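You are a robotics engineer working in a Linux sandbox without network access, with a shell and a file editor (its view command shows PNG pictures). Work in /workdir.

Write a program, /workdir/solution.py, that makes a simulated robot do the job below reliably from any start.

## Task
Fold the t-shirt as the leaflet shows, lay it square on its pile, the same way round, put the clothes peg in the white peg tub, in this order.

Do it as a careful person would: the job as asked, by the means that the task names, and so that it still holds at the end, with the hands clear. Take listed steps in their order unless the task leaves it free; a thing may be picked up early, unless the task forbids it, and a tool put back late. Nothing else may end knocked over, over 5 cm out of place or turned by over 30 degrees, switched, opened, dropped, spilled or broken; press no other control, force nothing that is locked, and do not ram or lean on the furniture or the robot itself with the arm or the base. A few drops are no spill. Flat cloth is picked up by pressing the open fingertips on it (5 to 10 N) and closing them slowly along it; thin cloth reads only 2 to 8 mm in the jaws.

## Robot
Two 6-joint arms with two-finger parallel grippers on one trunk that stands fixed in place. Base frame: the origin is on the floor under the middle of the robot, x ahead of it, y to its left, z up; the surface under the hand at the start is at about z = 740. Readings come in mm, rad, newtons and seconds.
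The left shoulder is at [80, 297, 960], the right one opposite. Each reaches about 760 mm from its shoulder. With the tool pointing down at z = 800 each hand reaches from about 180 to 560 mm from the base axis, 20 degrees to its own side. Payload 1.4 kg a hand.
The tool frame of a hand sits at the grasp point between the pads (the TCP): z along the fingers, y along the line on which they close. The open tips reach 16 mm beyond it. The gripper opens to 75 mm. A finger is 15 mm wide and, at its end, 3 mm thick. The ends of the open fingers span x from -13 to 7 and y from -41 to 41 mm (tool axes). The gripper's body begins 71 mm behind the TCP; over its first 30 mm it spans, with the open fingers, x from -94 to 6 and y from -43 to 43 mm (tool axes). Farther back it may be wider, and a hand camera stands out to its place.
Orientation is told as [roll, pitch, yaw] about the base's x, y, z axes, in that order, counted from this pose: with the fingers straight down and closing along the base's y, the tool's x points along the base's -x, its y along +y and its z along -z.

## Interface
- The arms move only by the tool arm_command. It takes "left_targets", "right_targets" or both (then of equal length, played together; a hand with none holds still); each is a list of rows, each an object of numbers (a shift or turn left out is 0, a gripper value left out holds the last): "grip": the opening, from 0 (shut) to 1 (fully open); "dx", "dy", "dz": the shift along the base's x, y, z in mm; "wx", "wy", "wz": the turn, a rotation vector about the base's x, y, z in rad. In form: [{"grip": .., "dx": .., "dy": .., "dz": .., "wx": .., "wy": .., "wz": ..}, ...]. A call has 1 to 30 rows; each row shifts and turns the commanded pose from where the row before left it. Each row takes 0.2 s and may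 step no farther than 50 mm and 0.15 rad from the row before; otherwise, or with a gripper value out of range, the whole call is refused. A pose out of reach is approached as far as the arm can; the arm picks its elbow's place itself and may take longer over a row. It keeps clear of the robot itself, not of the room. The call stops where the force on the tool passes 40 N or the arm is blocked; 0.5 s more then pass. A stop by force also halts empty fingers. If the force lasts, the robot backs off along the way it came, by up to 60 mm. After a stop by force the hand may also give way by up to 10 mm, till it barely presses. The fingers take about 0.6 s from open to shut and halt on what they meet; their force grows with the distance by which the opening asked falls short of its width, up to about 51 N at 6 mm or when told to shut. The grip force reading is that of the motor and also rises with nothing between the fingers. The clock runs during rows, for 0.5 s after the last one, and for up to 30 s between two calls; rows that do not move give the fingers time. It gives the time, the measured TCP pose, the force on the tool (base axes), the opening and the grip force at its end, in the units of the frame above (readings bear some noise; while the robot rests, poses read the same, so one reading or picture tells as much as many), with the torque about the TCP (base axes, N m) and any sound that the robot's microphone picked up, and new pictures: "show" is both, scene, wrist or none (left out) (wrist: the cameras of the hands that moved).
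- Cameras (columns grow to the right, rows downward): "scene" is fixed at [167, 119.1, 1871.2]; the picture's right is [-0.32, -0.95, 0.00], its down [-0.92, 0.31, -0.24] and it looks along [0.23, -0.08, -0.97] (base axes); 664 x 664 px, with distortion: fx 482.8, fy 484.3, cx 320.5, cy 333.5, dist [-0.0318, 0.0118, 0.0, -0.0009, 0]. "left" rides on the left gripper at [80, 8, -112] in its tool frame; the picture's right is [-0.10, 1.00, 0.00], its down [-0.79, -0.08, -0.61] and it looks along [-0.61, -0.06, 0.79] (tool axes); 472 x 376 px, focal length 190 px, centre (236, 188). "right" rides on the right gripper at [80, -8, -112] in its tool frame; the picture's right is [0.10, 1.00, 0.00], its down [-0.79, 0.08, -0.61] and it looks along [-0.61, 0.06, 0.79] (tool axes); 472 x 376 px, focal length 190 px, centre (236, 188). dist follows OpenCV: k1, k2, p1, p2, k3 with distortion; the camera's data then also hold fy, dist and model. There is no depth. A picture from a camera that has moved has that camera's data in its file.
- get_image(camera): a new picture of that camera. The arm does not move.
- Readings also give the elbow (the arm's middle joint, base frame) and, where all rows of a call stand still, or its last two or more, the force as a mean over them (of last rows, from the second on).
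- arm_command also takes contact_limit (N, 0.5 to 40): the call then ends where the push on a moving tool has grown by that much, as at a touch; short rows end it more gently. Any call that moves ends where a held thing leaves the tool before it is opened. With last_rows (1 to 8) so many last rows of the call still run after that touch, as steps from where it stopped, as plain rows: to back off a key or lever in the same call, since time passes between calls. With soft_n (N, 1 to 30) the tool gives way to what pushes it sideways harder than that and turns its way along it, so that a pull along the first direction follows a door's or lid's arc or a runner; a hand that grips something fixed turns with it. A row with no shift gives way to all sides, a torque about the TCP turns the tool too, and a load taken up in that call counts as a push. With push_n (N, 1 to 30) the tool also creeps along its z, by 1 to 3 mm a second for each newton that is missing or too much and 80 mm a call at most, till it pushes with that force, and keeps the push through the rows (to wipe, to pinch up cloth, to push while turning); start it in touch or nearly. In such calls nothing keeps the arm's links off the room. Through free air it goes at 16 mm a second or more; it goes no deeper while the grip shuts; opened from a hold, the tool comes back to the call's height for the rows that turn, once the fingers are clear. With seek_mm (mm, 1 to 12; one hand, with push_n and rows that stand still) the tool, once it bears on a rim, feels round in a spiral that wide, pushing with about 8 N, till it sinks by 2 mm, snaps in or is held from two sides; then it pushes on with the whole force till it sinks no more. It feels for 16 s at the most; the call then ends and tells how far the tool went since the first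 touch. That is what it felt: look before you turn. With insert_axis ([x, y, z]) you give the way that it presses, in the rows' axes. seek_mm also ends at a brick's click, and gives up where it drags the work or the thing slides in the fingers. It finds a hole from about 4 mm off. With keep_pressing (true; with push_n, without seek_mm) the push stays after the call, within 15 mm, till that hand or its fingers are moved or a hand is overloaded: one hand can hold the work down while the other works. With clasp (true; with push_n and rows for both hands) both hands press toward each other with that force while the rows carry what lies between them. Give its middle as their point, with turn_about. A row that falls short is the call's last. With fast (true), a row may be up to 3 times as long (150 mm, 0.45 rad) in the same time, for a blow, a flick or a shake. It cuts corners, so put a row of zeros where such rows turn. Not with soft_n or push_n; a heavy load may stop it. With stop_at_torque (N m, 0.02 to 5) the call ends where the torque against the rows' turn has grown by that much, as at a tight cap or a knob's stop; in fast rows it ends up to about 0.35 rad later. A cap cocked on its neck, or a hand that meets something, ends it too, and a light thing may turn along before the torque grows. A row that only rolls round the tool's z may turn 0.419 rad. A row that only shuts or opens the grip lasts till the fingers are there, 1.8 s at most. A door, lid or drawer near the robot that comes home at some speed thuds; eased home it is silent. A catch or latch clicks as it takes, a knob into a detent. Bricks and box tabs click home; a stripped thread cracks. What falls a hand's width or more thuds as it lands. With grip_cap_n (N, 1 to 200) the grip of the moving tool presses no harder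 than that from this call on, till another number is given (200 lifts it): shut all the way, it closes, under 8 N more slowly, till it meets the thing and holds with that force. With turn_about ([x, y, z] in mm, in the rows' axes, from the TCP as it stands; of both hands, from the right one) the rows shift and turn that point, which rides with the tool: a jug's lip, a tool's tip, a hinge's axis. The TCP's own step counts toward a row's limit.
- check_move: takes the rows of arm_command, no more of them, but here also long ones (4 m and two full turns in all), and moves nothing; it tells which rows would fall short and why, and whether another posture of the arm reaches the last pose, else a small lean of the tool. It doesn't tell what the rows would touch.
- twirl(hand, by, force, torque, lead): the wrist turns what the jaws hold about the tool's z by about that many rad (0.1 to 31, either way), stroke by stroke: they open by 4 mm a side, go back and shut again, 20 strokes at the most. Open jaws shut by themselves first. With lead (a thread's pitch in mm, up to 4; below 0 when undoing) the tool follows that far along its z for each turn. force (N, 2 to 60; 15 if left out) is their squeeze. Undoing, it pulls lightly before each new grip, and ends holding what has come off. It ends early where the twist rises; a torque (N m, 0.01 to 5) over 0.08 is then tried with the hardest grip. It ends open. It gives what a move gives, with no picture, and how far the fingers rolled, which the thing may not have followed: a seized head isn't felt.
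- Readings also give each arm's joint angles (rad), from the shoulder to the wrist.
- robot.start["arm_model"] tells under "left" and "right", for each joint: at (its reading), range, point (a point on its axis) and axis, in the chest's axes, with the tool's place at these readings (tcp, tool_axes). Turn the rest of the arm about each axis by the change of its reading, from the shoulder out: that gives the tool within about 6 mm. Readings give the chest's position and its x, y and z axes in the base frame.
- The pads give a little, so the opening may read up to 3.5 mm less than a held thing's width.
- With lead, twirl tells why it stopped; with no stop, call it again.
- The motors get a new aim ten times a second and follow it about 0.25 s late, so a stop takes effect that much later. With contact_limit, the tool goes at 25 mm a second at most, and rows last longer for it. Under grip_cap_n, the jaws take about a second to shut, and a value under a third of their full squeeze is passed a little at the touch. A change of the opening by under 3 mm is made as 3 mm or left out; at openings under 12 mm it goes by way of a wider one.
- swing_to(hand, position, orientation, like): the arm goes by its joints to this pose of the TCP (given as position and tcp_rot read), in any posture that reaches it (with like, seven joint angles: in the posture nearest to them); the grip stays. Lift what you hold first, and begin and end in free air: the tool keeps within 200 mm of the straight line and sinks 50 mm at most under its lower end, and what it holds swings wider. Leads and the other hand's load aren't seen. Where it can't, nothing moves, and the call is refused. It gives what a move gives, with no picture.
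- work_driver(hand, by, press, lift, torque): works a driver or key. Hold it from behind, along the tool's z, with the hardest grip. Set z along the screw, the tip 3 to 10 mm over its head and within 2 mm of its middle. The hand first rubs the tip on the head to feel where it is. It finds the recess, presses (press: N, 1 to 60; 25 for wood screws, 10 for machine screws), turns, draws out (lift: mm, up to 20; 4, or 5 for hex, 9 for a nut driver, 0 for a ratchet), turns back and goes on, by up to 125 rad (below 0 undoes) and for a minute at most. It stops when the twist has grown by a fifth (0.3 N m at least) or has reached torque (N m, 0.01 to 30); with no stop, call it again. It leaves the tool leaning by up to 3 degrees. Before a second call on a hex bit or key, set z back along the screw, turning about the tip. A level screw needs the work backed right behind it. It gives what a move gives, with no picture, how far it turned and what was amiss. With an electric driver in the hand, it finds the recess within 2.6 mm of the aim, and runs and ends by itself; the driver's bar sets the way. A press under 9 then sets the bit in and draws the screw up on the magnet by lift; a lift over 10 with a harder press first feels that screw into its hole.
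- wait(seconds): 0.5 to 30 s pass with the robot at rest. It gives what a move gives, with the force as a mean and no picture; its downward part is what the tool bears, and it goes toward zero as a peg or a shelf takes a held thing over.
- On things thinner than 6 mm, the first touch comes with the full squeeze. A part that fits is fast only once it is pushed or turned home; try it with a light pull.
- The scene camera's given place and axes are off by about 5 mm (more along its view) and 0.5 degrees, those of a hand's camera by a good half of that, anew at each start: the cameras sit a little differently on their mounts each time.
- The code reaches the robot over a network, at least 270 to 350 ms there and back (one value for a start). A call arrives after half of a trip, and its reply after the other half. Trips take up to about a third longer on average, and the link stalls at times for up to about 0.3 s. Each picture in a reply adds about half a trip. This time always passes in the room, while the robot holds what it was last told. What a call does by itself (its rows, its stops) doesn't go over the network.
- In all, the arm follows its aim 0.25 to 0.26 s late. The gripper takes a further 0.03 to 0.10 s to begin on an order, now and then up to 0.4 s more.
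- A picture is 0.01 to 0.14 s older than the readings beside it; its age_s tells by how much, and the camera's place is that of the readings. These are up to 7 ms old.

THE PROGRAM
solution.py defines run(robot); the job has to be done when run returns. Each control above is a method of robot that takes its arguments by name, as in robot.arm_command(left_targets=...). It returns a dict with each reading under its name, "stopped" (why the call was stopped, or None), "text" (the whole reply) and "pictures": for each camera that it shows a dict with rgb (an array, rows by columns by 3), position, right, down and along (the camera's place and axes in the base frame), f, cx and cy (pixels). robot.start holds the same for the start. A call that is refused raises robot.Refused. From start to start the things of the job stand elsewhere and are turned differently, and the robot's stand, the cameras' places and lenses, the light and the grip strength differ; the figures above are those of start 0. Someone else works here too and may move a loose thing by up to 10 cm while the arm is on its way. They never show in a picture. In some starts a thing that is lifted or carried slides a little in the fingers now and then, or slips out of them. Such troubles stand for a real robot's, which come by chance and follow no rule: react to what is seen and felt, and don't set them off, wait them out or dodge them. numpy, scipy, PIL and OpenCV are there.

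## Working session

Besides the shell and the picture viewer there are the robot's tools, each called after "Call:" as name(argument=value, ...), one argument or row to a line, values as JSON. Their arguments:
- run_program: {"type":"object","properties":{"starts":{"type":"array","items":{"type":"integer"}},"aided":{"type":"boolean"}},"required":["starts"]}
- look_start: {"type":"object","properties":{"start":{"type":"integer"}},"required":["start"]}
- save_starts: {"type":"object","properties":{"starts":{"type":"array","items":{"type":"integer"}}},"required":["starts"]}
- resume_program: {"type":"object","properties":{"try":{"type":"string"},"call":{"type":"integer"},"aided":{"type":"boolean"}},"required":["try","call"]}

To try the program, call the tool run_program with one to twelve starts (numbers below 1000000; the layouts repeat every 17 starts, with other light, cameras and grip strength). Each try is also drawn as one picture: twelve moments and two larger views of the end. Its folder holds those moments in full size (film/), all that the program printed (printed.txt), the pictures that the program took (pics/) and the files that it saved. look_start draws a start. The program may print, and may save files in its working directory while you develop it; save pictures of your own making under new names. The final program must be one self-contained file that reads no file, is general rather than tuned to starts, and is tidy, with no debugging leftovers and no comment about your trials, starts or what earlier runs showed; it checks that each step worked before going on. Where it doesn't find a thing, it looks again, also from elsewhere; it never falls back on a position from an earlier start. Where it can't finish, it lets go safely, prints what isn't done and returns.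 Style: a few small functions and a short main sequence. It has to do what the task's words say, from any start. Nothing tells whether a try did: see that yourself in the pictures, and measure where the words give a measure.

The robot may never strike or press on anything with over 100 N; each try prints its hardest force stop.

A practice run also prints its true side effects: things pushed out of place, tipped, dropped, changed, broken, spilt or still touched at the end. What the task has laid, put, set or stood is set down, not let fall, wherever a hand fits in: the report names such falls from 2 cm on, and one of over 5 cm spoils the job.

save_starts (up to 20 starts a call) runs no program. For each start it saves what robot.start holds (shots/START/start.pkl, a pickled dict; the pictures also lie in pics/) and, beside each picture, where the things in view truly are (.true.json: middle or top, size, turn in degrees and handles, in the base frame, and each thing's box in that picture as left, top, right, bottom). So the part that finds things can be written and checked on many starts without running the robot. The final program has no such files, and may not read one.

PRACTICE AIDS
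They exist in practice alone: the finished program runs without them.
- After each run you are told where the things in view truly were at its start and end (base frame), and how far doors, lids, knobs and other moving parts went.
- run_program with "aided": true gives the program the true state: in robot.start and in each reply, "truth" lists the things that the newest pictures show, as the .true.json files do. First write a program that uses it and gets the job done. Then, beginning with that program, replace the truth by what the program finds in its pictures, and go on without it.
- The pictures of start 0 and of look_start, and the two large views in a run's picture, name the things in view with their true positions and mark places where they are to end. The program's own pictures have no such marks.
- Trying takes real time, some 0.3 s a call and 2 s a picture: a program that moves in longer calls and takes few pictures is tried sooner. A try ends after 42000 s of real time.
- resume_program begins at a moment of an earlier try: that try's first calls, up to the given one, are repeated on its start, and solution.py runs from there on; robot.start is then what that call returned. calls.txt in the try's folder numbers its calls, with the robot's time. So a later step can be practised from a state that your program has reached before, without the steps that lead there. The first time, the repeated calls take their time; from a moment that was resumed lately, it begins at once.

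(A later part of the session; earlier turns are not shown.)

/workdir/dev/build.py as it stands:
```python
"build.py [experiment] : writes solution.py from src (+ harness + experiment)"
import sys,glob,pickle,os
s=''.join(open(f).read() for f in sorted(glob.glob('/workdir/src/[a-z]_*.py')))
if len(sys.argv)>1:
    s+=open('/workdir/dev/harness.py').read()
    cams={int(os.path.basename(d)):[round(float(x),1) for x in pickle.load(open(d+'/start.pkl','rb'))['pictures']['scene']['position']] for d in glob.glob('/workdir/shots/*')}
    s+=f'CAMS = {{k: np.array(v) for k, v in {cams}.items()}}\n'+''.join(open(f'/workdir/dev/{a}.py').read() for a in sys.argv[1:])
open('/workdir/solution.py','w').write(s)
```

Call:
run_program(
  starts=[0,1,2,3,5,6,9,10],
  aided=true,
)

```text
start 0: the program ran to its end; ended at 483 s after 187 calls; force stops 0; side effects: none; picture: runs/013_start0/film.png
truly, at the start (base frame, mm): blue club t-shirt middle [434.0, 30.0, 742.0], its own corners (two of the hem, then the upper outer ends) [[174.0, -152.0, 742.0], [174.0, 212.0, 743.0], [561.0, 305.0, 743.0], [561.0, -245.0, 743.0]], the middle of its top edge [658.0, 30.0, 742.0], 100% lying open; clothes peg middle [428.0, -221.0, 748.0], turned 5.0 degrees; folded blue t-shirt middle [339.0, 411.0, 771.0], turned -88.0 degrees; folded blue t-shirt middle [350.0, 405.0, 750.0], turned -90.0 degrees; field tray middle [315.0, -397.0, 755.0], turned -90.0 degrees; peg tub middle [584.0, 408.0, 756.0], turned -105.0 degrees; landing cloth middle [547.0, -381.0, 769.0], its own corners [[525.0, -363.0, 767.0], [570.0, -483.0, 745.0], [479.0, -280.0, 766.0], [564.0, -322.0, 740.0]], 16% lying open; leaflet middle [758.0, 354.0, 873.0], turned -90.0 degrees
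truly, at the end (base frame, mm): blue club t-shirt middle [429.0, 28.0, 743.0], its own corners (two of the hem, then the upper outer ends) [[199.0, -162.0, 742.0], [175.0, 202.0, 742.0], [553.0, 299.0, 742.0], [539.0, -242.0, 742.0]], the middle of its top edge [645.0, 23.0, 742.0], 99% lying open; clothes peg middle [351.0, 20.0, 753.0], turned 180.0 degrees; white peg tub top [584.0, 408.0, 744.0], turned -105.0 degrees; folded blue t-shirt middle [339.0, 411.0, 771.0], turned -88.0 degrees; folded blue t-shirt middle [350.0, 405.0, 750.0], turned -90.0 degrees; field tray middle [315.0, -397.0, 755.0], turned -90.0 degrees; landing cloth middle [547.0, -381.0, 769.0], its own corners [[525.0, -363.0, 767.0], [570.0, -483.0, 745.0], [479.0, -280.0, 766.0], [564.0, -322.0, 740.0]], 16% lying open; peg tub middle [584.0, 408.0, 756.0], turned -105.0 degrees

start 1: the program ran to its end; ended at 90 s after 41 calls; force stops 0; side effects: none; picture: runs/013_start1/film.png
truly, at the start (base frame, mm): blue club t-shirt middle [434.0, -70.0, 742.0], its own corners (two of the hem, then the upper outer ends) [[174.0, -252.0, 742.0], [174.0, 112.0, 743.0], [561.0, 205.0, 743.0], [561.0, -345.0, 743.0]], the middle of its top edge [658.0, -70.0, 742.0], 100% lying open; clothes peg middle [291.0, -291.0, 748.0], turned 9.0 degrees; white peg tub top [597.0, 289.0, 744.0], turned -90.0 degrees; folded blue t-shirt middle [363.0, 326.0, 771.0], turned -76.0 degrees; folded blue t-shirt middle [377.0, 328.0, 750.0], turned -79.0 degrees; field tray middle [315.0, -497.0, 755.0], turned -90.0 degrees
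truly, at the end (base frame, mm): blue club t-shirt middle [434.0, -70.0, 742.0], its own corners (two of the hem, then the upper outer ends) [[174.0, -252.0, 742.0], [174.0, 112.0, 743.0], [561.0, 205.0, 743.0], [561.0, -345.0, 743.0]], the middle of its top edge [658.0, -70.0, 742.0], 100% lying open; clothes peg middle [291.0, -291.0, 748.0], turned 9.0 degrees; white peg tub top [597.0, 289.0, 744.0], turned -90.0 degrees; field tray middle [315.0, -497.0, 755.0], turned -90.0 degrees; folded blue t-shirt middle [363.0, 326.0, 771.0], turned -76.0 degrees; folded blue t-shirt middle [377.0, 328.0, 750.0], turned -79.0 degrees; landing cloth middle [547.0, -481.0, 769.0], its own corners [[525.0, -463.0, 767.0], [570.0, -583.0, 745.0], [479.0, -380.0, 766.0], [564.0, -422.0, 740.0]], 16% lying open

start 2: the program ran to its end; ended at 520 s after 212 calls; force stops 0; side effects: none; picture: runs/013_start2/film.png
truly, at the start (base frame, mm): blue club t-shirt middle [434.0, -20.0, 742.0], its own corners (two of the hem, then the upper outer ends) [[174.0, -202.0, 742.0], [174.0, 162.0, 743.0], [561.0, 255.0, 743.0], [561.0, -295.0, 743.0]], the middle of its top edge [658.0, -20.0, 742.0], 100% lying open; clothes peg middle [386.0, -232.0, 748.0], turned 17.0 degrees; white peg tub top [566.0, 408.0, 744.0], turned -66.0 degrees; field tray middle [315.0, -447.0, 755.0], turned -90.0 degrees; landing cloth middle [547.0, -431.0, 769.0], its own corners [[525.0, -413.0, 767.0], [570.0, -533.0, 745.0], [479.0, -330.0, 766.0], [564.0, -372.0, 740.0]], 16% lying open; folded blue t-shirt middle [323.0, 381.0, 771.0], turned -100.0 degrees; folded blue t-shirt middle [331.0, 365.0, 750.0], turned -102.0 degrees; peg tub middle [566.0, 408.0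, 756.0], turned -66.0 degrees; leaflet middle [756.0, 326.0, 873.0], turned -88.0 degrees
truly, at the end (base frame, mm): blue club t-shirt middle [426.0, 142.0, 753.0], its own corners (two of the hem, then the upper outer ends) [[430.0, 278.0, 742.0], [375.0, 213.0, 779.0], [467.0, 250.0, 743.0], [338.0, 151.0, 741.0]], the middle of its top edge [611.0, 75.0, 747.0], 31% lying open; clothes peg middle [342.0, 24.0, 749.0], turned -3.0 degrees; white peg tub top [566.0, 408.0, 744.0], turned -66.0 degrees; folded blue t-shirt middle [323.0, 381.0, 771.0], turned -100.0 degrees; field tray middle [315.0, -447.0, 755.0], turned -90.0 degrees; folded blue t-shirt middle [331.0, 365.0, 750.0], turned -102.0 degrees; landing cloth middle [547.0, -431.0, 769.0], its own corners [[525.0, -413.0, 767.0], [570.0, -533.0, 745.0], [479.0, -330.0, 766.0], [564.0, -372.0, 740.0]], 16% lying open; peg tub middle [566.0, 408.0, 756.0], turned -66.0 degrees

start 3: the program ran to its end; ended at 87 s after 40 calls; force stops 0; side effects: none; picture: runs/013_start3/film.png
truly, at the start (base frame, mm): blue club t-shirt middle [484.0, 80.0, 742.0], its own corners (two of the hem, then the upper outer ends) [[224.0, -102.0, 742.0], [224.0, 262.0, 743.0], [611.0, 355.0, 743.0], [611.0, -195.0, 743.0]], the middle of its top edge [708.0, 80.0, 742.0], 100% lying open; clothes peg middle [397.0, -182.0, 748.0], turned -24.0 degrees; white peg tub top [632.0, 454.0, 744.0], turned -82.0 degrees; folded blue t-shirt middle [375.0, 496.0, 771.0], turned -92.0 degrees; field tray middle [365.0, -347.0, 755.0], turned -90.0 degrees; folded blue t-shirt middle [384.0, 486.0, 750.0], turned -95.0 degrees; landing cloth middle [597.0, -331.0, 769.0], its own corners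 [[575.0, -313.0, 767.0], [620.0, -433.0, 745.0], [529.0, -230.0, 766.0], [614.0, -272.0, 740.0]], 16% lying open; peg tub middle [632.0, 454.0, 756.0], turned -82.0 degrees
truly, at the end (base frame, mm): blue club t-shirt middle [484.0, 80.0, 742.0], its own corners (two of the hem, then the upper outer ends) [[224.0, -102.0, 742.0], [224.0, 262.0, 743.0], [611.0, 355.0, 743.0], [611.0, -195.0, 743.0]], the middle of its top edge [708.0, 80.0, 742.0], 100% lying open; clothes peg middle [397.0, -182.0, 748.0], turned -24.0 degrees; white peg tub top [632.0, 454.0, 744.0], turned -82.0 degrees; folded blue t-shirt middle [375.0, 496.0, 771.0], turned -92.0 degrees; folded blue t-shirt middle [384.0, 486.0, 750.0], turned -95.0 degrees; field tray middle [365.0, -347.0, 755.0], turned -90.0 degrees

start 5: the program ran to its end; ended at 87 s after 41 calls; force stops 0; side effects: none; picture: runs/013_start5/film.png
truly, at the start (base frame, mm): blue club t-shirt middle [434.0, 30.0, 742.0], its own corners (two of the hem, then the upper outer ends) [[174.0, -152.0, 742.0], [174.0, 212.0, 743.0], [561.0, 305.0, 743.0], [561.0, -245.0, 743.0]], the middle of its top edge [658.0, 30.0, 742.0], 100% lying open; clothes peg middle [405.0, -200.0, 748.0], turned -17.0 degrees; white peg tub top [559.0, 431.0, 744.0], turned -118.0 degrees; folded blue t-shirt middle [316.0, 416.0, 771.0], turned -93.0 degrees; folded blue t-shirt middle [325.0, 405.0, 750.0], turned -95.0 degrees; peg tub middle [559.0, 431.0, 756.0], turned -118.0 degrees; field tray middle [315.0, -397.0, 755.0], turned -90.0 degrees
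truly, at the end (base frame, mm): blue club t-shirt middle [434.0, 30.0, 742.0], its own corners (two of the hem, then the upper outer ends) [[174.0, -152.0, 742.0], [174.0, 212.0, 743.0], [561.0, 305.0, 743.0], [561.0, -245.0, 743.0]], the middle of its top edge [658.0, 30.0, 742.0], 100% lying open; clothes peg middle [405.0, -200.0, 748.0], turned -17.0 degrees; white peg tub top [559.0, 431.0, 744.0], turned -118.0 degrees; folded blue t-shirt middle [316.0, 416.0, 771.0], turned -93.0 degrees; field tray middle [315.0, -397.0, 755.0], turned -90.0 degrees; folded blue t-shirt middle [325.0, 405.0, 750.0], turned -95.0 degrees; landing cloth middle [547.0, -381.0, 769.0], its own corners [[525.0, -363.0, 767.0], [570.0, -483.0, 745.0], [479.0, -280.0, 766.0], [564.0, -322.0, 740.0]], 16% lying open; peg tub middle [559.0, 431.0, 756.0], turned -118.0 degrees

start 6: the program ran to its end; ended at 524 s after 205 calls; force stops 0; side effects: none; picture: runs/013_start6/film.png
truly, at the start (base frame, mm): blue club t-shirt middle [434.0, 80.0, 742.0], its own corners (two of the hem, then the upper outer ends) [[174.0, -102.0, 742.0], [174.0, 262.0, 743.0], [561.0, 355.0, 743.0], [561.0, -195.0, 743.0]], the middle of its top edge [658.0, 80.0, 742.0], 100% lying open; clothes peg middle [346.0, -184.0, 748.0], turned 1.0 degrees; white peg tub top [533.0, 503.0, 744.0], turned -107.0 degrees; folded blue t-shirt middle [309.0, 500.0, 771.0], turned -88.0 degrees; folded blue t-shirt middle [319.0, 494.0, 750.0], turned -90.0 degrees; field tray middle [315.0, -347.0, 755.0], turned -90.0 degrees; peg tub middle [533.0, 503.0, 756.0], turned -107.0 degrees; landing cloth middle [547.0, -331.0, 769.0], its own corners [[525.0, -313.0, 767.0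], [570.0, -433.0, 745.0], [479.0, -230.0, 766.0], [564.0, -272.0, 740.0]], 16% lying open
truly, at the end (base frame, mm): blue club t-shirt middle [437.0, 133.0, 751.0], its own corners (two of the hem, then the upper outer ends) [[437.0, 114.0, 756.0], [439.0, 223.0, 742.0], [454.0, 357.0, 749.0], [460.0, 118.0, 741.0]], the middle of its top edge [599.0, 152.0, 742.0], 44% lying open; clothes peg middle [312.0, 13.0, 762.0], turned 5.0 degrees; white peg tub top [533.0, 503.0, 744.0], turned -107.0 degrees; folded blue t-shirt middle [309.0, 500.0, 771.0], turned -88.0 degrees; folded blue t-shirt middle [319.0, 494.0, 750.0], turned -90.0 degrees; field tray middle [315.0, -347.0, 755.0], turned -90.0 degrees; peg tub middle [533.0, 503.0, 756.0], turned -107.0 degrees; landing cloth middle [547.0, -331.0, 769.0], its own corners [[525.0, -313.0, 767.0], [570.0, -433.0, 745.0], [479.0, -230.0, 766.0], [564.0, -272.0, 740.0]], 16% lying open

start 9: the program ran to its end; ended at 170 s after 69 calls; force stops 0; side effects: none; picture: runs/013_start9/film.png
truly, at the start (base frame, mm): blue club t-shirt middle [434.0, -70.0, 742.0], its own corners (two of the hem, then the upper outer ends) [[174.0, -252.0, 742.0], [174.0, 112.0, 743.0], [561.0, 205.0, 743.0], [561.0, -345.0, 743.0]], the middle of its top edge [658.0, -70.0, 742.0], 100% lying open; clothes peg middle [323.0, -333.0, 748.0], turned -2.0 degrees; white peg tub top [588.0, 283.0, 744.0], turned -96.0 degrees; folded blue t-shirt middle [369.0, 339.0, 771.0], turned -84.0 degrees; folded blue t-shirt middle [383.0, 336.0, 750.0], turned -87.0 degrees; peg tub middle [588.0, 283.0, 756.0], turned -96.0 degrees; field tray middle [315.0, -497.0, 755.0], turned -90.0 degrees
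truly, at the end (base frame, mm): blue club t-shirt middle [434.0, -70.0, 742.0], its own corners (two of the hem, then the upper outer ends) [[174.0, -252.0, 742.0], [174.0, 112.0, 743.0], [561.0, 205.0, 743.0], [561.0, -345.0, 743.0]], the middle of its top edge [658.0, -70.0, 742.0], 100% lying open; clothes peg middle [344.0, 19.0, 752.0], turned 9.0 degrees; white peg tub top [588.0, 283.0, 744.0], turned -96.0 degrees; field tray middle [315.0, -497.0, 755.0], turned -90.0 degrees; folded blue t-shirt middle [369.0, 339.0, 771.0], turned -84.0 degrees; folded blue t-shirt middle [383.0, 336.0, 750.0], turned -87.0 degrees; landing cloth middle [547.0, -481.0, 769.0], its own corners [[525.0, -463.0, 767.0], [570.0, -583.0, 745.0], [479.0, -380.0, 766.0], [564.0, -422.0, 740.0]], 16% lying open

start 10: the program ran to its end; ended at 91 s after 41 calls; force stops 0; side effects: none; picture: runs/013_start10/film.png
truly, at the start (base frame, mm): blue club t-shirt middle [434.0, 30.0, 742.0], its own corners (two of the hem, then the upper outer ends) [[174.0, -152.0, 742.0], [174.0, 212.0, 743.0], [561.0, 305.0, 743.0], [561.0, -245.0, 743.0]], the middle of its top edge [658.0, 30.0, 742.0], 100% lying open; clothes peg middle [322.0, -224.0, 748.0], turned 3.0 degrees; white peg tub top [562.0, 449.0, 744.0], turned -59.0 degrees; folded blue t-shirt middle [319.0, 402.0, 771.0], turned -86.0 degrees; folded blue t-shirt middle [333.0, 398.0, 750.0], turned -88.0 degrees; field tray middle [315.0, -397.0, 755.0], turned -90.0 degrees; landing cloth middle [547.0, -381.0, 769.0], its own corners [[525.0, -363.0, 767.0], [570.0, -483.0, 745.0], [479.0, -280.0, 766.0], [564.0, -322.0, 740.0]], 16% lying open; peg tub middle [562.0, 449.0, 756.0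], turned -59.0 degrees
truly, at the end (base frame, mm): blue club t-shirt middle [434.0, 30.0, 742.0], its own corners (two of the hem, then the upper outer ends) [[174.0, -152.0, 742.0], [174.0, 212.0, 743.0], [561.0, 305.0, 743.0], [561.0, -245.0, 743.0]], the middle of its top edge [658.0, 30.0, 742.0], 100% lying open; clothes peg middle [322.0, -224.0, 748.0], turned 3.0 degrees; white peg tub top [562.0, 449.0, 744.0], turned -59.0 degrees; folded blue t-shirt middle [319.0, 402.0, 771.0], turned -86.0 degrees; folded blue t-shirt middle [333.0, 398.0, 750.0], turned -88.0 degrees; field tray middle [315.0, -397.0, 755.0], turned -90.0 degrees; landing cloth middle [547.0, -381.0, 769.0], its own corners [[525.0, -363.0, 767.0], [570.0, -483.0, 745.0], [479.0, -280.0, 766.0], [564.0, -322.0, 740.0]], 16% lying open; peg tub middle [562.0, 449.0, 756.0], turned -59.0 degrees
```

```bash
cd /workdir; ls runs | tail -9 | tr '\n' ' '; for s in 0 1 3 5 9 10; do echo "== $s"; grep -E "closing|pile|not done|!!|short|spot" runs/013_start$s/log.txt | grep -v "^ *[0-9]" | cut -c1-170 | head -22 | awk '/closing/{c=c" "$2$3$4$5$6;next}{print}END{print c}'; done
```

```text
012_start9 013_start0 013_start1 013_start10 013_start2 013_start3 013_start5 013_start6 013_start9 == 0
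     spot cloth_votes [185.  30.] 0 0.85
     spot cloth_votes [315. 410.] 0 0.63
   pile [323.1 405.9] 1.6 [225.8 200.8] [-42.8   8.5] true (array([328.1, 408.1]), 2.0)
   short (62, 0)
     spot white_votes [530. 380.] 80 0.11
     spot white_votes [532. 380.] 77 0.11
     spot white_votes [530. 375.] 70 0.11
     spot white_votes [534. 377.] 73 0.11
     spot white_votes [685. 175.] 80 0.32
     spot white_votes [693. 175.] 89 0.43
     spot white_votes [575. 405.] 70 0.76
     spot white_votes [575. 407.] 76 0.85
     spot white_votes [570. 385.] 90 0.3
 a[(0.0,38.3),(0.0,38.6)] a[(0.0,39.4),(0.0,39.1)] a[(0.0,39.4),(0.0,39.2)] b[(0.0,35.9),(0.0,38.9)] b[(0.0,38.3),(0.0,35.4)] b[(0.0,36.7),(0.0,36.3)] c[(0.0,36.7),(0.0,36.4)] c[(0.0,36.7),(0.0,36.3)] c[(0.0,36.0),(0.0,39.3)]
== 1
     spot cloth_votes [170. -65.] 0 0.7
     spot cloth_votes [335. 320.] 10 0.51
   pile [353.5 322.7] 12.3 [206.  200.2] [-43.1   4.2] true (array([354.1, 322.7]), 14.0)
     spot cloth_votes [335. 325.] 10 0.38
     spot cloth_votes [355. 320.] 15 0.6
   pile [351.3 321.5] 12.7 [212.8 200.7] [-42.4   4.7] true (array([354.1, 322.7]), 14.0)
not done no pile with its collars away from the robot was found
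 a[(0.0,41.4),(0.0,41.6)] a[(0.0,40.9),(0.0,41.4)] a[(0.0,40.7),(0.0,41.8)] b[(0.0,39.7),(0.0,37.4)] b[(0.0,38.8),(0.0,38.8)] b[(0.0,39.1),(0.0,41.5)] c[(0.0,39.4),(0.0,41.9)] c[(0.0,41.1),(0.0,41.4)] c[(0.0,41.1),(0.0,41.9)]
== 3
     spot cloth_votes [215.  80.] 0 0.69
     spot cloth_votes [365. 490.] 0 0.61
   pile [375.2 491.7] -3.2 [218.5 203.1] None true (array([377.1, 497.4]), -2.0)
     spot cloth_votes [365. 490.] 0 0.53
   pile [374.4 492.7] -3.2 [218.3 203. ] None true (array([377.1, 497.4]), -2.0)
not done no pile with its collars away from the robot was found
 a[(0.0,39.0),(0.0,39.0)] a[(0.0,38.9),(0.0,39.5)] a[(0.0,39.3),(0.0,39.5)] b[(0.0,37.5),(0.0,37.1)] b[(0.0,38.3),(0.0,36.9)] b[(0.0,37.9),(0.0,37.4)] c[(0.0,37.9),(0.0,35.7)] c[(0.0,39.4),(0.0,36.5)] c[(0.0,36.5),(0.0,39.5)]
== 5
     spot cloth_votes [175.   5.] 0 0.76
     spot cloth_votes [305. 415.] 0 0.54
   pile [309.4 414.1] -3.8 [222.5 200.1] None true (array([311.2, 416.4]), -3.0)
     spot cloth_votes [305. 410.] 0 0.39
     spot cloth_votes [315. 415.] 0 0.63
   pile [306.7 414.8] -3.3 [227.7 199.2] None true (array([311.2, 416.4]), -3.0)
not done no pile with its collars away from the robot was found
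 a[(0.0,42.5),(0.0,45.0)] a[(0.0,45.0),(0.0,44.6)] a[(0.0,44.4),(0.0,42.9)] b[(0.0,44.8),(0.0,45.4)] b[(0.0,45.4),(0.0,45.1)] b[(0.0,41.7),(0.0,42.1)] c[(0.0,45.0),(0.0,44.0)] c[(0.0,44.8),(0.0,43.8)] c[(0.0,45.4),(0.0,45.5)]
== 9
     spot cloth_votes [170. -75.] 0 0.71
     spot cloth_votes [370. 335.] 0 0.6
   pile [359.6 334.7] 4.1 [224.4 200.6] [-43.    4.4] true (array([364.3, 337. ]), 6.0)
   short (54, 0)
     spot white_votes [535. 470.] 90 0.11
     spot white_votes [533. 458.] 87 0.11
     spot white_votes [525. 490.] 80 0.1
     spot white_votes [525. 482.] 83 0.11
     spot white_votes [635. 105.] 140 0.11
     spot white_votes [637. 105.] 137 0.1
     spot white_votes [685. 105.] 90 0.22
     spot white_votes [695.  99.] 81 0.27
     spot white_votes [565. 325.] 80 0.1
 a[(0.0,45.6),(0.0,46.1)] a[(0.0,45.6),(0.0,46.3)] a[(0.0,46.1),(0.0,45.9)] b[(0.0,45.6),(0.0,45.8)] b[(0.0,46.2),(0.0,46.3)] b[(0.0,46.4),(0.0,42.4)] c[(0.0,46.0),(0.0,45.7)] c[(0.0,46.2),(0.0,46.0)] c[(0.0,46.2),(0.0,46.1)]
== 10
     spot cloth_votes [175.  30.] 0 0.64
     spot cloth_votes [305. 400.] 0 0.52
   pile [317.7 394.6] 3.0 [218.9 200.9] None true (array([321. , 400.1]), 4.0)
     spot cloth_votes [310. 400.] 0 0.35
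     spot cloth_votes [315. 395.] 0 0.64
   pile [318.2 394.9] 2.9 [218.2 201.3] None true (array([321. , 400.1]), 4.0)
not done no pile with its collars away from the robot was found
 a[(0.0,40.9),(0.0,40.4)] a[(0.0,40.8),(0.0,41.7)] a[(0.0,41.1),(0.0,40.8)] b[(0.0,38.2),(0.0,40.8)] b[(0.0,38.8),(0.0,38.9)] b[(0.0,37.3),(0.0,40.7)] c[(0.0,40.3),(0.0,40.8)] c[(0.0,39.1),(0.0,41.2)] c[(0.0,40.7),(0.0,40.3)]
```

```bash
cd /workdir && ls && ls dev src runs | head -120 && wc -l src/*.py dev/h2.py dev/harness.py dev/q1.py dev/build.py
```

```text
dev
pics
runs
shots
solution.py
src
start0
v
dev:
a_core_r012.py
air.py
air2.py
b_cloth_r012.py
build.py
cal.pkl
dr.sh
dry.py
e1.py
e2.py
fit0.py
fit1.py
fit2.py
fit3.py
fit4.py
fit5.py
flt.awk
fr2.py
fric.py
h2.py
harness.py
k5.py
k6.py
kin.py
lg.py
lib0.py
lib4.py
moved.py
ov.py
ov2.py
pv.py
q1.py
seq.py
sheet.py
sq.py
st.py
t.py
tcal.py
tr.py
util.py
wp.py
x1.py
x2.py
x3.py
x4.py

runs:
002_start4
003_start1
004_start0
004_start1
004_start2
004_start4
005_start0
005_start1
005_start10
005_start11
005_start12
005_start2
005_start3
005_start5
005_start6
005_start7
005_start8
005_start9
006_start0
006_start1
006_start10
006_start11
006_start12
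006_start2
006_start3
006_start5
006_start6
006_start7
006_start8
006_start9
007_start0
007_start1
007_start10
007_start11
007_start12
007_start2
007_start3
007_start5
007_start6
007_start7
007_start8
007_start9
008_start0
009_start11
010_start1
010_start12
010_start15
010_start3
010_start6
011_start6
012_start0
012_start1
012_start10
012_start11
012_start12
012_start2
012_start3
012_start5
012_start6
012_start7
012_start8
012_start9
013_start0
013_start1
013_start10
013_start2
013_start3
013_start5
013_start6
013_start9

src:
  449 src/a_core.py
  151 src/b_cloth.py
  236 src/c_shirt.py
   97 src/d_peg.py
   38 src/e_main.py
   40 dev/h2.py
   37 dev/harness.py
   28 dev/q1.py
    8 dev/build.py
 1084 total
```

```bash
cd /workdir && cat src/a_core.py
```

```text
"""Fold the t-shirt as the leaflet shows, lay it on its pile, put the clothes peg in its tub.

Lengths are in mm, in the base frame.  A place on the flat shirt is (u, v): u from the hem toward
the collar, v from the middle toward the robot's left.
"""
from collections import namedtuple

import cv2
import numpy as np
from scipy.spatial import cKDTree
from scipy.spatial.transform import Rotation

TABLE = 740.0
CLOTH = TABLE + 2
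PILE = TABLE + 41
UP = np.array([0.0, 0.0, 1.0])

HALF_SHIRT = np.array([(0, 0), (0, 182), (293, 183), (277, 219), (376, 281), (386, 271), (444, 174),
                       (454, 153), (482, 79), (489, 66), (499, 57), (490, 45), (484, 29), (481, 0)], float)
SHIRT = np.r_[HALF_SHIRT, HALF_SHIRT[-2::-1] * [1, -1]]
SLEEVE = np.r_[HALF_SHIRT[2:6], [(420, 214)]]
NECK = np.r_[[(474, 100)], SHIRT[8:19], [(474, -100)]]
WIDTH = 208.0
PILE_SIZE = np.array([244.0, 215.0])
HANDOVER = (340, 20)
HEM_X, LAND, TRAIL, UNTWIST, SPIN, SPIN_PUSH = 262, 0, (12, 22), 8, -180, 3.0
INSET, BITE, APART, AHEAD, RAKE, LEAST = 29, 30, 6, -2, 35, 4.0
LEFT_POSE, RIGHT_POSE, RIGHT_LEAN, PULL = (20, 10, 12), (35, 42, 12), -25, (65, 0.1)
TUB_SCORE = 0.45

JOINTS = [0, 1, 3, 4, 5, 6]
# How far each joint trails its order, going backward and going forward.
LAG = np.radians([[-0.4, -1.4, -0.85, -0.8, -0.75, -0.85], [0.4, 1.25, 0.6, 0.75, 0.7, 0.8]])
STIFFNESS = np.array([80.0, 80, 80, 40, 10, 10])           # N m per rad
# Spread of what the readings get wrong: joint angles, arm base, tool, camera mount.
ARM_SPREAD = np.r_[np.radians([0.6, 1, 1.5, 3, 1.5, 2.5]), [12] * 3, [5] * 3, [0.006] * 3]
SCENE_SPREAD = np.r_[[8] * 3, [0.01] * 3]

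Goal = namedtuple('Goal', 'tip axes grip push', defaults=(None, None, None, 0.0))


class Trouble(Exception):
    """A step that did not work and could not be put right."""


# ---------------------------------------------------------------- geometry

def turn(vector):
    return Rotation.from_rotvec(vector).as_matrix()


def turn_between(axes, wanted):
    return Rotation.from_matrix(wanted @ axes.T).as_rotvec()


def hand_axes(heading, tilt, lean=0.0):
    """Tool axes for a heading about z, with the fingers tilted toward it and leaned to its left, in degrees."""
    return Rotation.from_euler('ZXY', [heading, lean, -tilt], degrees=True).as_matrix() * [-1, 1, -1]


def unit(degrees):
    return np.array([np.cos(np.radians(degrees)), np.sin(np.radians(degrees))])


def bearing(vector):
    return np.degrees(np.arctan2(vector[1], vector[0]))


def at(place, height):
    return np.array([place[0], place[1], height], float)


class Frame:
    """A place and a heading on the table."""

    def __init__(self, origin, heading):
        self.origin, self.heading = np.array(origin[:2], float), heading
        self.axes = np.array([unit(heading), unit(heading + 90)])

    def world(self, local):
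        return self.origin + np.asarray(local, float) @ self.axes

    def local(self, world):
        return (np.asarray(world, float)[..., :2] - self.origin) @ self.axes.T


# ---------------------------------------------------------------- arms

class Arm:
    """Kinematics of one arm, with its reading errors and joint friction made up for."""

    def __init__(self, name, start):
        model, chest = start['arm_model'][name], np.array(start['chest position'])
        self.name, self.side = name, 1 if name == 'left' else -1
        self.zero = np.array(model['at'])[JOINTS]
        self.low, self.high = np.array(model['range'])[JOINTS].T + [[0.07], [-0.07]]
        self.low[[2, 4]], self.high[[2, 4]] = (0.5, 0.35), (2.9, 2.8)
        self.points = np.array(model['point'])[JOINTS] + chest
        self.hinges = np.array(model['axis'])[JOINTS]
        self.hinges /= np.linalg.norm(self.hinges, axis=1)[:, None]
        self.tcp = np.array(model['tcp']) + chest
        self.tool = Rotation.from_matrix(np.array(model['tool_axes']).T).as_matrix()
        self.base = self.points[0, :2]
        self.error = np.zeros(len(ARM_SPREAD))
        self.grip = 1.0
        self.read(start)
        self.restart(False)

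    def chain(self, q):
        """The TCP and tool axes as they would be read, and each joint's point and axis."""
        axes, shift, points, hinges = np.eye(3), np.zeros(3), [], []
        for point, hinge, step in zip(self.points, self.hinges, turn(self.hinges * (q - self.zero)[:, None])):
            points.append(axes @ point + shift)
            hinges.append(axes @ hinge)
            shift, axes = shift + axes @ (point - step @ point), axes @ step
        return axes @ self.tcp + shift, axes @ self.tool, np.array(points), np.array(hinges)

    def true_pose(self, q):
        """Where the lowest point between the fingertips truly is, the tool axes, and their Jacobian."""
        tcp, axes, points, hinges = self.chain(q + self.error[:6])
        tip = tcp + axes @ (self.error[9:12] + [-3 - 7 * np.tanh(6 * axes[2, 0]), 0, 16])
        return tip + self.error[6:9], axes, np.r_[np.cross(hinges, tip - points).T, hinges.T]

    def solve(self, tip, axes, q):
        """Joint angles near q for a true pose, and by how much they miss it."""
        weight = np.array([1, 1, 1, 25, 25, 25.0])
        for _ in range(25):
            now, now_axes, jacobian = self.true_pose(q)
            miss, jacobian = weight * np.r_[tip - now, turn_between(now_axes, axes)], weight[:, None] * jacobian
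            for _ in range(3):
                step = np.linalg.solve(jacobian.T @ jacobian + 30 * np.eye(6), jacobian.T @ miss)
                jacobian[:, ((q <= self.low) & (step < 0)) | ((q >= self.high) & (step > 0))] = 0
            if np.abs(step).max() < 3e-4:
                break
            q = np.clip(q + step / max(1, np.abs(step).max() / 0.4), self.low, self.high)
        return q, np.linalg.norm(miss)

    def posture(self, tip, axes):
        """Joint angles for a true pose, wherever the arm is now, and by how much they miss it."""
        q = np.array([-self.side * np.radians(bearing(tip[:2] - self.base)), 0.8, 1.3, 0.9, 1.57, 0])
        q, _ = self.solve(tip, hand_axes(bearing(tip[:2] - self.base), 20), q)
        first = self.true_pose(q)[1]
        q, _ = self.solve(tip, Rotation.align_vectors([axes[:, 2]], [first[:, 2]])[0].as_matrix() @ first, q)
        return self.solve(tip, axes, q)

    def reaches(self, tip, axes, bend=0.8):
        """Whether the arm takes that pose with its elbow still well bent."""
        q, miss = self.posture(tip, axes)
        return miss < 0.25 and q[2] > bend

    def tilt_for(self, tips, heading, least=0, most=45):
        """The smallest tilt with which the arm reaches all these places."""
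        return next((tilt for tilt in np.arange(least, most, 4)
                     if all(self.reaches(tip, hand_axes(heading, tilt)) for tip in tips)), most)

    def read(self, reply):
        self.q = np.array(reply[self.name + '_joint angles'])[JOINTS]
        self.width = reply[self.name + '_gripper_width']
        self.squeeze = reply[self.name + '_gripper_force']
        self.tip, self.axes, _ = self.true_pose(self.q)

    def holds(self, least):
        """Whether the jaws press on something at least that thick."""
        return self.width > least and self.squeeze > 3.5

    def lead(self):
        return self.lag.mean(0) + self.slack * (self.lag[1] - self.lag[0]) / 2

    def restart(self, leading):
        """Go on from the measured pose, which the order either leads as usual or has been set to."""
        self.lag, self.slack = LAG, self.slack if leading else np.zeros(6)
        self.order, self.aim = self.q + leading * self.lead(), self.q
        self.goal = Goal(self.tip, self.axes, self.grip)

    def next_order(self, goal):
        """The joint order that brings the tool to the goal and presses it down with the goal's push."""
        q, _ = self.solve(goal.tip, goal.axes, self.aim)
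        if goal.push:
            q = q - self.true_pose(q)[2][2] * goal.push / 1000 / STIFFNESS
        self.slack = np.clip(self.slack + (q - self.aim) / 0.003, -1, 1)
        self.aim, self.goal = q, goal
        return q + self.lead()

    def learn(self):
        """At rest in free air, what is left between aim and reading goes into the next order."""
        left, edge = self.aim - self.q, np.abs(self.slack) > 0.99
        share = np.where(np.array([[-1], [1]]) * self.slack > 0, 1.0, 0.5)
        self.lag = np.clip(self.lag + edge * share * left, LAG - 0.03, LAG + 0.03)
        self.lag[1] = np.maximum(self.lag[1], self.lag[0] + 0.004)
        self.slack = np.clip(2 * (self.order - self.q - self.lag.mean(0)) / (self.lag[1] - self.lag[0]), -1, 1)
        self.aim = self.q

    def fits_rows(self, orders):
        poses = [self.chain(q)[:2] for q in orders]
        return all(np.linalg.norm(b[0] - a[0]) < 49 and np.linalg.norm(turn_between(a[1], b[1])) < 0.148
                   for a, b in zip(poses, poses[1:]))

    def miss(self):
        return np.linalg.norm(self.tip - self.goal.tip)


def between(first, last, share):
    """The goal part of the way between two goals."""
    return Goal(first.tip + share * (last.tip - first.tip), turn(share * turn_between(first.axes, last.axes)) @ first.axes,
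                first.grip + share * (last.grip - first.grip), first.push + share * (last.push - first.push))


def filled(goal, before):
    return Goal(*(old if new is None else new for new, old in zip(goal, before)))


class Body:
    """Both arms and the cameras."""

    def __init__(self, robot):
        self.robot = robot
        self.left, self.right = self.arms = Arm('left', robot.start), Arm('right', robot.start)
        self.scene_error = np.zeros(6)
        self.reply = robot.start

    def plan(self, ways, step):
        """Joint orders and grips for each arm, in steps that one row can take."""
        orders = {arm: [(arm.order, arm.grip)] for arm in ways}
        for goals in zip(*ways.values()):
            legs = {arm: (arm.goal, filled(goal, arm.goal)) for arm, goal in zip(ways, goals)}
            count = max(max(np.linalg.norm(b.tip - a.tip), 320 * np.linalg.norm(turn_between(a.axes, b.axes)))
                        for a, b in legs.values()) / step
            for share in np.linspace(0, 1, max(1, int(np.ceil(count))) + 1)[1:]:
                ends = {arm: arm.next_order(between(*leg, share)) for arm, leg in legs.items()}
                parts = next(parts for parts in range(1, 200) if all(
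                    arm.fits_rows(np.linspace(orders[arm][-1][0], end, parts + 1)) for arm, end in ends.items()))
                for arm, end in ends.items():
                    orders[arm] += [(q, arm.goal.grip) for q in np.linspace(orders[arm][-1][0], end, parts + 1)[1:]]
        return orders

    def move(self, ways, step=36.0, show='none', settle=False, **options):
        """Lead the arms through their goals together; tells whether they went all the way."""
        orders = self.plan({arm: way + [Goal()] * 2 * settle for arm, way in ways.items()}, step)
        total = len(next(iter(orders.values()))) - 1
        for first in range(0, total, 30):
            rows = {arm.name + '_targets': rows_for(arm, orders[arm][first:first + 31]) for arm in ways}
            self.reply = self.robot.arm_command(**rows, show=show if first + 30 >= total else 'none', **options)
            for arm in self.arms:
                arm.read(self.reply)
            for arm in ways:
                arm.order, arm.grip = orders[arm][min(first + 30, total)]
            if self.reply['stopped'] or 'out of reach' in self.reply['text']:
                for arm in ways:
                    arm.restart(not self.reply['stopped'])
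                return False
        for arm in ways if settle else ():
            arm.learn()
        return True

    def travel(self, goals, clear=TABLE + 130, **options):
        """Lift the hands clear of the table, then swing them to their goals by the joints."""
        lifted = {arm: at(arm.goal.tip, max(arm.goal.tip[2], clear)) for arm in goals}
        ends = {arm: np.array([arm.solve(lifted[arm], arm.goal.axes, arm.aim)[0], arm.posture(goal.tip, goal.axes)[0]])
                for arm, goal in goals.items()}
        count = 1 + int(max(np.abs(last - first).max() for first, last in ends.values()) / 0.5)
        ways = {}
        for arm, goal in goals.items():
            poses = [arm.true_pose(q) for q in np.linspace(*ends[arm], count + 1)[1:-1]]
            ways[arm] = [Goal(lifted[arm])] + [Goal(at(tip, max(tip[2], clear)), axes) for tip, axes, _ in poses] + [goal]
        return self.move(ways, step=44, **options)

    def views(self):
        """The newest pictures."""
        arms = {arm.name: arm for arm in self.arms}
        return [View(self, picture, arms.get(name)) for name, picture in self.reply['pictures'].items()]


def rows_for(arm, orders):
    poses = [arm.chain(q)[:2] for q, _ in orders]
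    names = 'dx', 'dy', 'dz', 'wx', 'wy', 'wz', 'grip'
    return [dict(zip(names, map(float, [*(b[0] - a[0]), *turn_between(a[1], b[1]), np.clip(grip, 0, 1)])))
            for a, b, (_, grip) in zip(poses, poses[1:], orders[1:])]


# ---------------------------------------------------------------- pictures

class View:
    """One picture, with the place of its camera corrected by the present calibration."""

    def __init__(self, body, picture, arm):
        self.body, self.arm, self.q = body, arm, None if arm is None else arm.q
        self.rgb = cv2.GaussianBlur(np.asarray(picture['rgb'], np.float32), (0, 0), 0.7)
        self.lens = np.array([[picture['f'], 0, picture['cx']], [0, picture.get('fy', picture['f']), picture['cy']], [0, 0, 1.0]])
        self.distortion = np.array(picture.get('dist', np.zeros(5)), float)
        self.told = np.array(picture['position'], float), np.array([picture[k] for k in ('right', 'down', 'along')], float).T
        self.locate()

    def locate(self):
        """Set the camera's place and axes, and how they would move with each calibration value."""
        place, axes = self.told
        if self.arm is None:
            error = self.body.scene_error
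            self.place, self.axes, self.moves = place + error[:3], turn(error[3:]) @ axes, np.eye(6)
            return
        error = self.arm.error
        told_tcp, told_tool = self.arm.chain(self.q)[:2]
        tcp, tool, points, hinges = self.arm.chain(self.q + error[:6])
        place = tcp + tool @ (error[9:12] + told_tool.T @ (place - told_tcp))
        self.place, self.axes = place + error[6:9], tool @ turn(error[12:]) @ told_tool.T @ axes
        none = np.zeros((3, 3))
        self.moves = np.block([[np.cross(hinges, place - points).T, np.eye(3), tool, none], [hinges.T, none, none, tool]])

    def rays(self, pixels):
        flat = cv2.undistortPoints(np.asarray(pixels, float).reshape(-1, 1, 2), self.lens, self.distortion).reshape(-1, 2)
        return np.c_[flat, np.ones(len(flat))] @ self.axes.T

    def ground(self, pixels, height):
        """Where the pixels lie if they are at that height."""
        rays = self.rays(pixels)
        return (self.place + rays * ((height - self.place[2]) / np.minimum(rays[:, 2:], -0.05)))[:, :2]

    def pixels(self, places):
        x, y, z = np.moveaxis((places - self.place) @ self.axes, -1, 0)
        x, y = x / np.maximum(z, 1e-3), y / np.maximum(z, 1e-3)
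        k1, k2, p1, p2, k3 = self.distortion
        r2 = np.minimum(x * x + y * y, 4)
        swell = 1 + r2 * (k1 + r2 * (k2 + r2 * k3))
        x, y = x * swell + 2 * p1 * x * y + p2 * (r2 + 2 * x * x), y * swell + p1 * (r2 + 2 * y * y) + 2 * p2 * x * y
        found = np.stack([self.lens[0, 0] * x + self.lens[0, 2], self.lens[1, 1] * y + self.lens[1, 2]], -1)
        return np.where((z > 1)[..., None], np.clip(found, -99, 9999), -99)

    def sample(self, image, places):
        """An image of this camera, read at a grid of places."""
        return cv2.remap(image.astype(np.float32), self.pixels(places).astype(np.float32), None, cv2.INTER_LINEAR)

    def blue(self):
        red, _, blue = np.moveaxis(self.rgb, -1, 0)
        return blue > 1.25 * red + 8

    def wood(self):
        red, green, blue = np.moveaxis(self.rgb, -1, 0)
        return (red > 1.2 * blue) & (green > 1.05 * blue) & (red > 58) & (green > 0.68 * red)

    def red(self):
        red, green, blue = np.moveaxis(self.rgb, -1, 0)
        return (red > 1.9 * green + 10) & (green < 1.45 * blue + 8)

    def cloth_votes(self):
        """1 for pixels of blue cloth, -1 for those of the table."""
        return 1.0 * self.blue() - self.wood()

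    def white_votes(self):
        """1 for pixels that are bright and paler than the table, -1 for those of the table or of blue cloth."""
        wood = np.median(self.rgb[self.wood()], axis=0) if self.wood().any() else np.ones(3)
        paleness = np.log((self.rgb[..., 2] + 5) / (self.rgb[..., 0] + 5) * (wood[0] + 5) / (wood[2] + 5))
        return np.where((paleness < 0.14) | self.blue(), -1.0, 1.0) * (self.rgb.sum(-1) > 0.35 * wood.sum())

    def outline(self):
        """Pixels where blue cloth borders on the table, and for each a pixel just beyond the border."""
        warmth, near = self.rgb[..., 0] - self.rgb[..., 2], np.ones((5, 5), np.uint8)
        level = warmth - (cv2.dilate(warmth, near) + cv2.erode(warmth, near)) / 2
        border = (cv2.dilate(self.blue().astype(np.uint8), near) & cv2.dilate(self.wood().astype(np.uint8), near)) > 0
        border[:3] = border[-3:] = border[:, :3] = border[:, -3:] = False
        found = []
        for step in (1, 0), (0, 1):
            beside = np.roll(level, (-step[1], -step[0]), (0, 1))
            rows, columns = np.nonzero(border & (level * beside < 0))
            share = level[rows, columns] / (level - beside)[rows, columns]
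            found.append(np.c_[columns, rows] + share[:, None] * step)
        found = np.vstack(found)
        slopes = np.stack(np.gradient(cv2.GaussianBlur(warmth, (0, 0), 1.2))[::-1], -1)[tuple(found.round().astype(int).T[::-1])]
        return found, found + slopes / (np.linalg.norm(slopes, axis=1, keepdims=True) + 1e-6)

    def on_ground(self, pixels, beyond, height):
        """Outline pixels as places at that height, with their outward normals."""
        places = self.ground(pixels, height)
        along = self.ground(pixels + (beyond - pixels) @ [[0, 1], [-1, 0]], height) - places
        normals = along @ [[0, 1], [-1, 0]]
        return places, normals / (np.linalg.norm(normals, axis=1, keepdims=True) + 1e-9)


def grid(xs, ys, height):
    return np.stack(np.meshgrid(xs, ys, [float(height)], indexing='ij'), -1)[:, :, 0]


def border_points(polygon):
    """Points every mm along a polygon that runs clockwise, with their outward normals."""
    points, normals = [], []
    for a, b in zip(polygon, polygon[1:]):
        count = int(np.linalg.norm(b - a))
        points.append(np.linspace(a, b, count, endpoint=False))
        normals.append(np.tile(unit(bearing(b - a) + 90), (count, 1)))
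    return np.vstack(points), np.vstack(normals)


def box(length, width):
    return np.array([(-1, -1), (-1, 1), (1, 1), (1, -1)]) * [length / 2, width / 2]


def spot(views, votes, polygon, headings, xs, ys, heights=(CLOTH,), cell=5.0):
    """The frame in which a shape has most votes within it and fewest around it, and its score from -1 to 1."""
    reach = cell * int(np.abs(polygon).max() * 1.3 / cell + 4)
    xs, ys = np.arange(xs[0] - reach, xs[1] + reach, cell), np.arange(ys[0] - reach, ys[1] + reach, cell)
    maps = [np.min([view.sample(votes(view), grid(xs, ys, height)) for height in heights], axis=0) for view in views]
    tally = sum(maps) / np.maximum(sum(np.abs(one) for one in maps), 1)
    best = []
    for heading in headings:
        shape = np.zeros((int(2 * reach / cell) + 1,) * 2, np.uint8)
        cv2.fillPoly(shape, [(Frame((reach, reach), heading).world(polygon)[:, ::-1] / cell).round().astype(np.int32)], 1)
        ring = cv2.dilate(shape, np.ones((int(30 / cell) | 1,) * 2, np.uint8)) - shape
        score = cv2.matchTemplate(tally, np.float32(0.65 * shape / shape.sum() - 0.35 * ring / ring.sum()), cv2.TM_CCORR)
        row, column = np.unravel_index(score.argmax(), score.shape)
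        best.append((score.max(), xs[row] + reach, ys[column] + reach, heading))
    score, x, y, heading = max(best)
    return Frame((x, y), heading), score


def calibrate(body, views, shirt, reaches):
    """Fit the arms' and cameras' errors and the shirt's place, so that all pictures show its outline there."""
    points, normals = border_points(SHIRT)
    outlines = [[part[::max(1, len(part) // 600)] for part in view.outline()] for view in views]
    slots = {body.left: slice(3, 18), body.right: slice(18, 33), None: slice(33, 39)}
    spread = np.r_[100, 100, 0.2, ARM_SPREAD, ARM_SPREAD, SCENE_SPREAD]
    for reach in reaches:
        tree = cKDTree(np.c_[points, 3 * reach * normals])
        values = np.r_[0, 0, 0, body.left.error, body.right.error, body.scene_error]
        matrix, vector, matched = np.diag(spread ** -2), -values / spread ** 2, []
        for view, (pixels, beyond) in zip(views, outlines):
            view.locate()
            if not len(pixels):
                matched.append(0)
                continue
            places, facing = view.on_ground(pixels, beyond, CLOTH)
            far, nearest = tree.query(np.c_[shirt.local(places), 3 * reach * facing @ shirt.axes.T])
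            normal, lever = normals[nearest] @ shirt.axes, points[nearest] @ shirt.axes
            sight = np.c_[places, np.full(len(places), CLOTH)] - view.place
            pull = np.c_[normal, -(normal * sight[:, :2]).sum(1) / sight[:, 2]]
            rows = np.zeros((len(places), len(values)))
            rows[:, :3] = -np.c_[normal, lever[:, 0] * normal[:, 1] - lever[:, 1] * normal[:, 0]]
            rows[:, slots[view.arm]] = np.c_[pull, np.cross(sight, pull)] @ view.moves
            blur = np.linalg.norm(sight, axis=1) * np.linalg.norm(pull, axis=1) / view.lens[0, 0]
            weight = (1 + (far / reach) ** 2) ** -2 / (4 * blur ** 2 + reach ** 2)
            matrix += rows.T @ (rows * weight[:, None])
            vector -= rows.T @ (weight * ((places - shirt.origin - lever) * normal).sum(1))
            matched.append(int((far < 4).sum()))
        values += np.linalg.solve(matrix, vector)
        shirt = Frame(shirt.origin + values[:2], shirt.heading + np.degrees(values[2]))
        body.left.error, body.right.error, body.scene_error = (values[slot] for slot in slots.values())
    for view in views:
        view.locate()
    for arm in body.arms:
        arm.tip, arm.axes, _ = arm.true_pose(arm.q)
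        arm.goal = Goal(arm.tip, arm.axes, arm.grip)
    return shirt, matched
```

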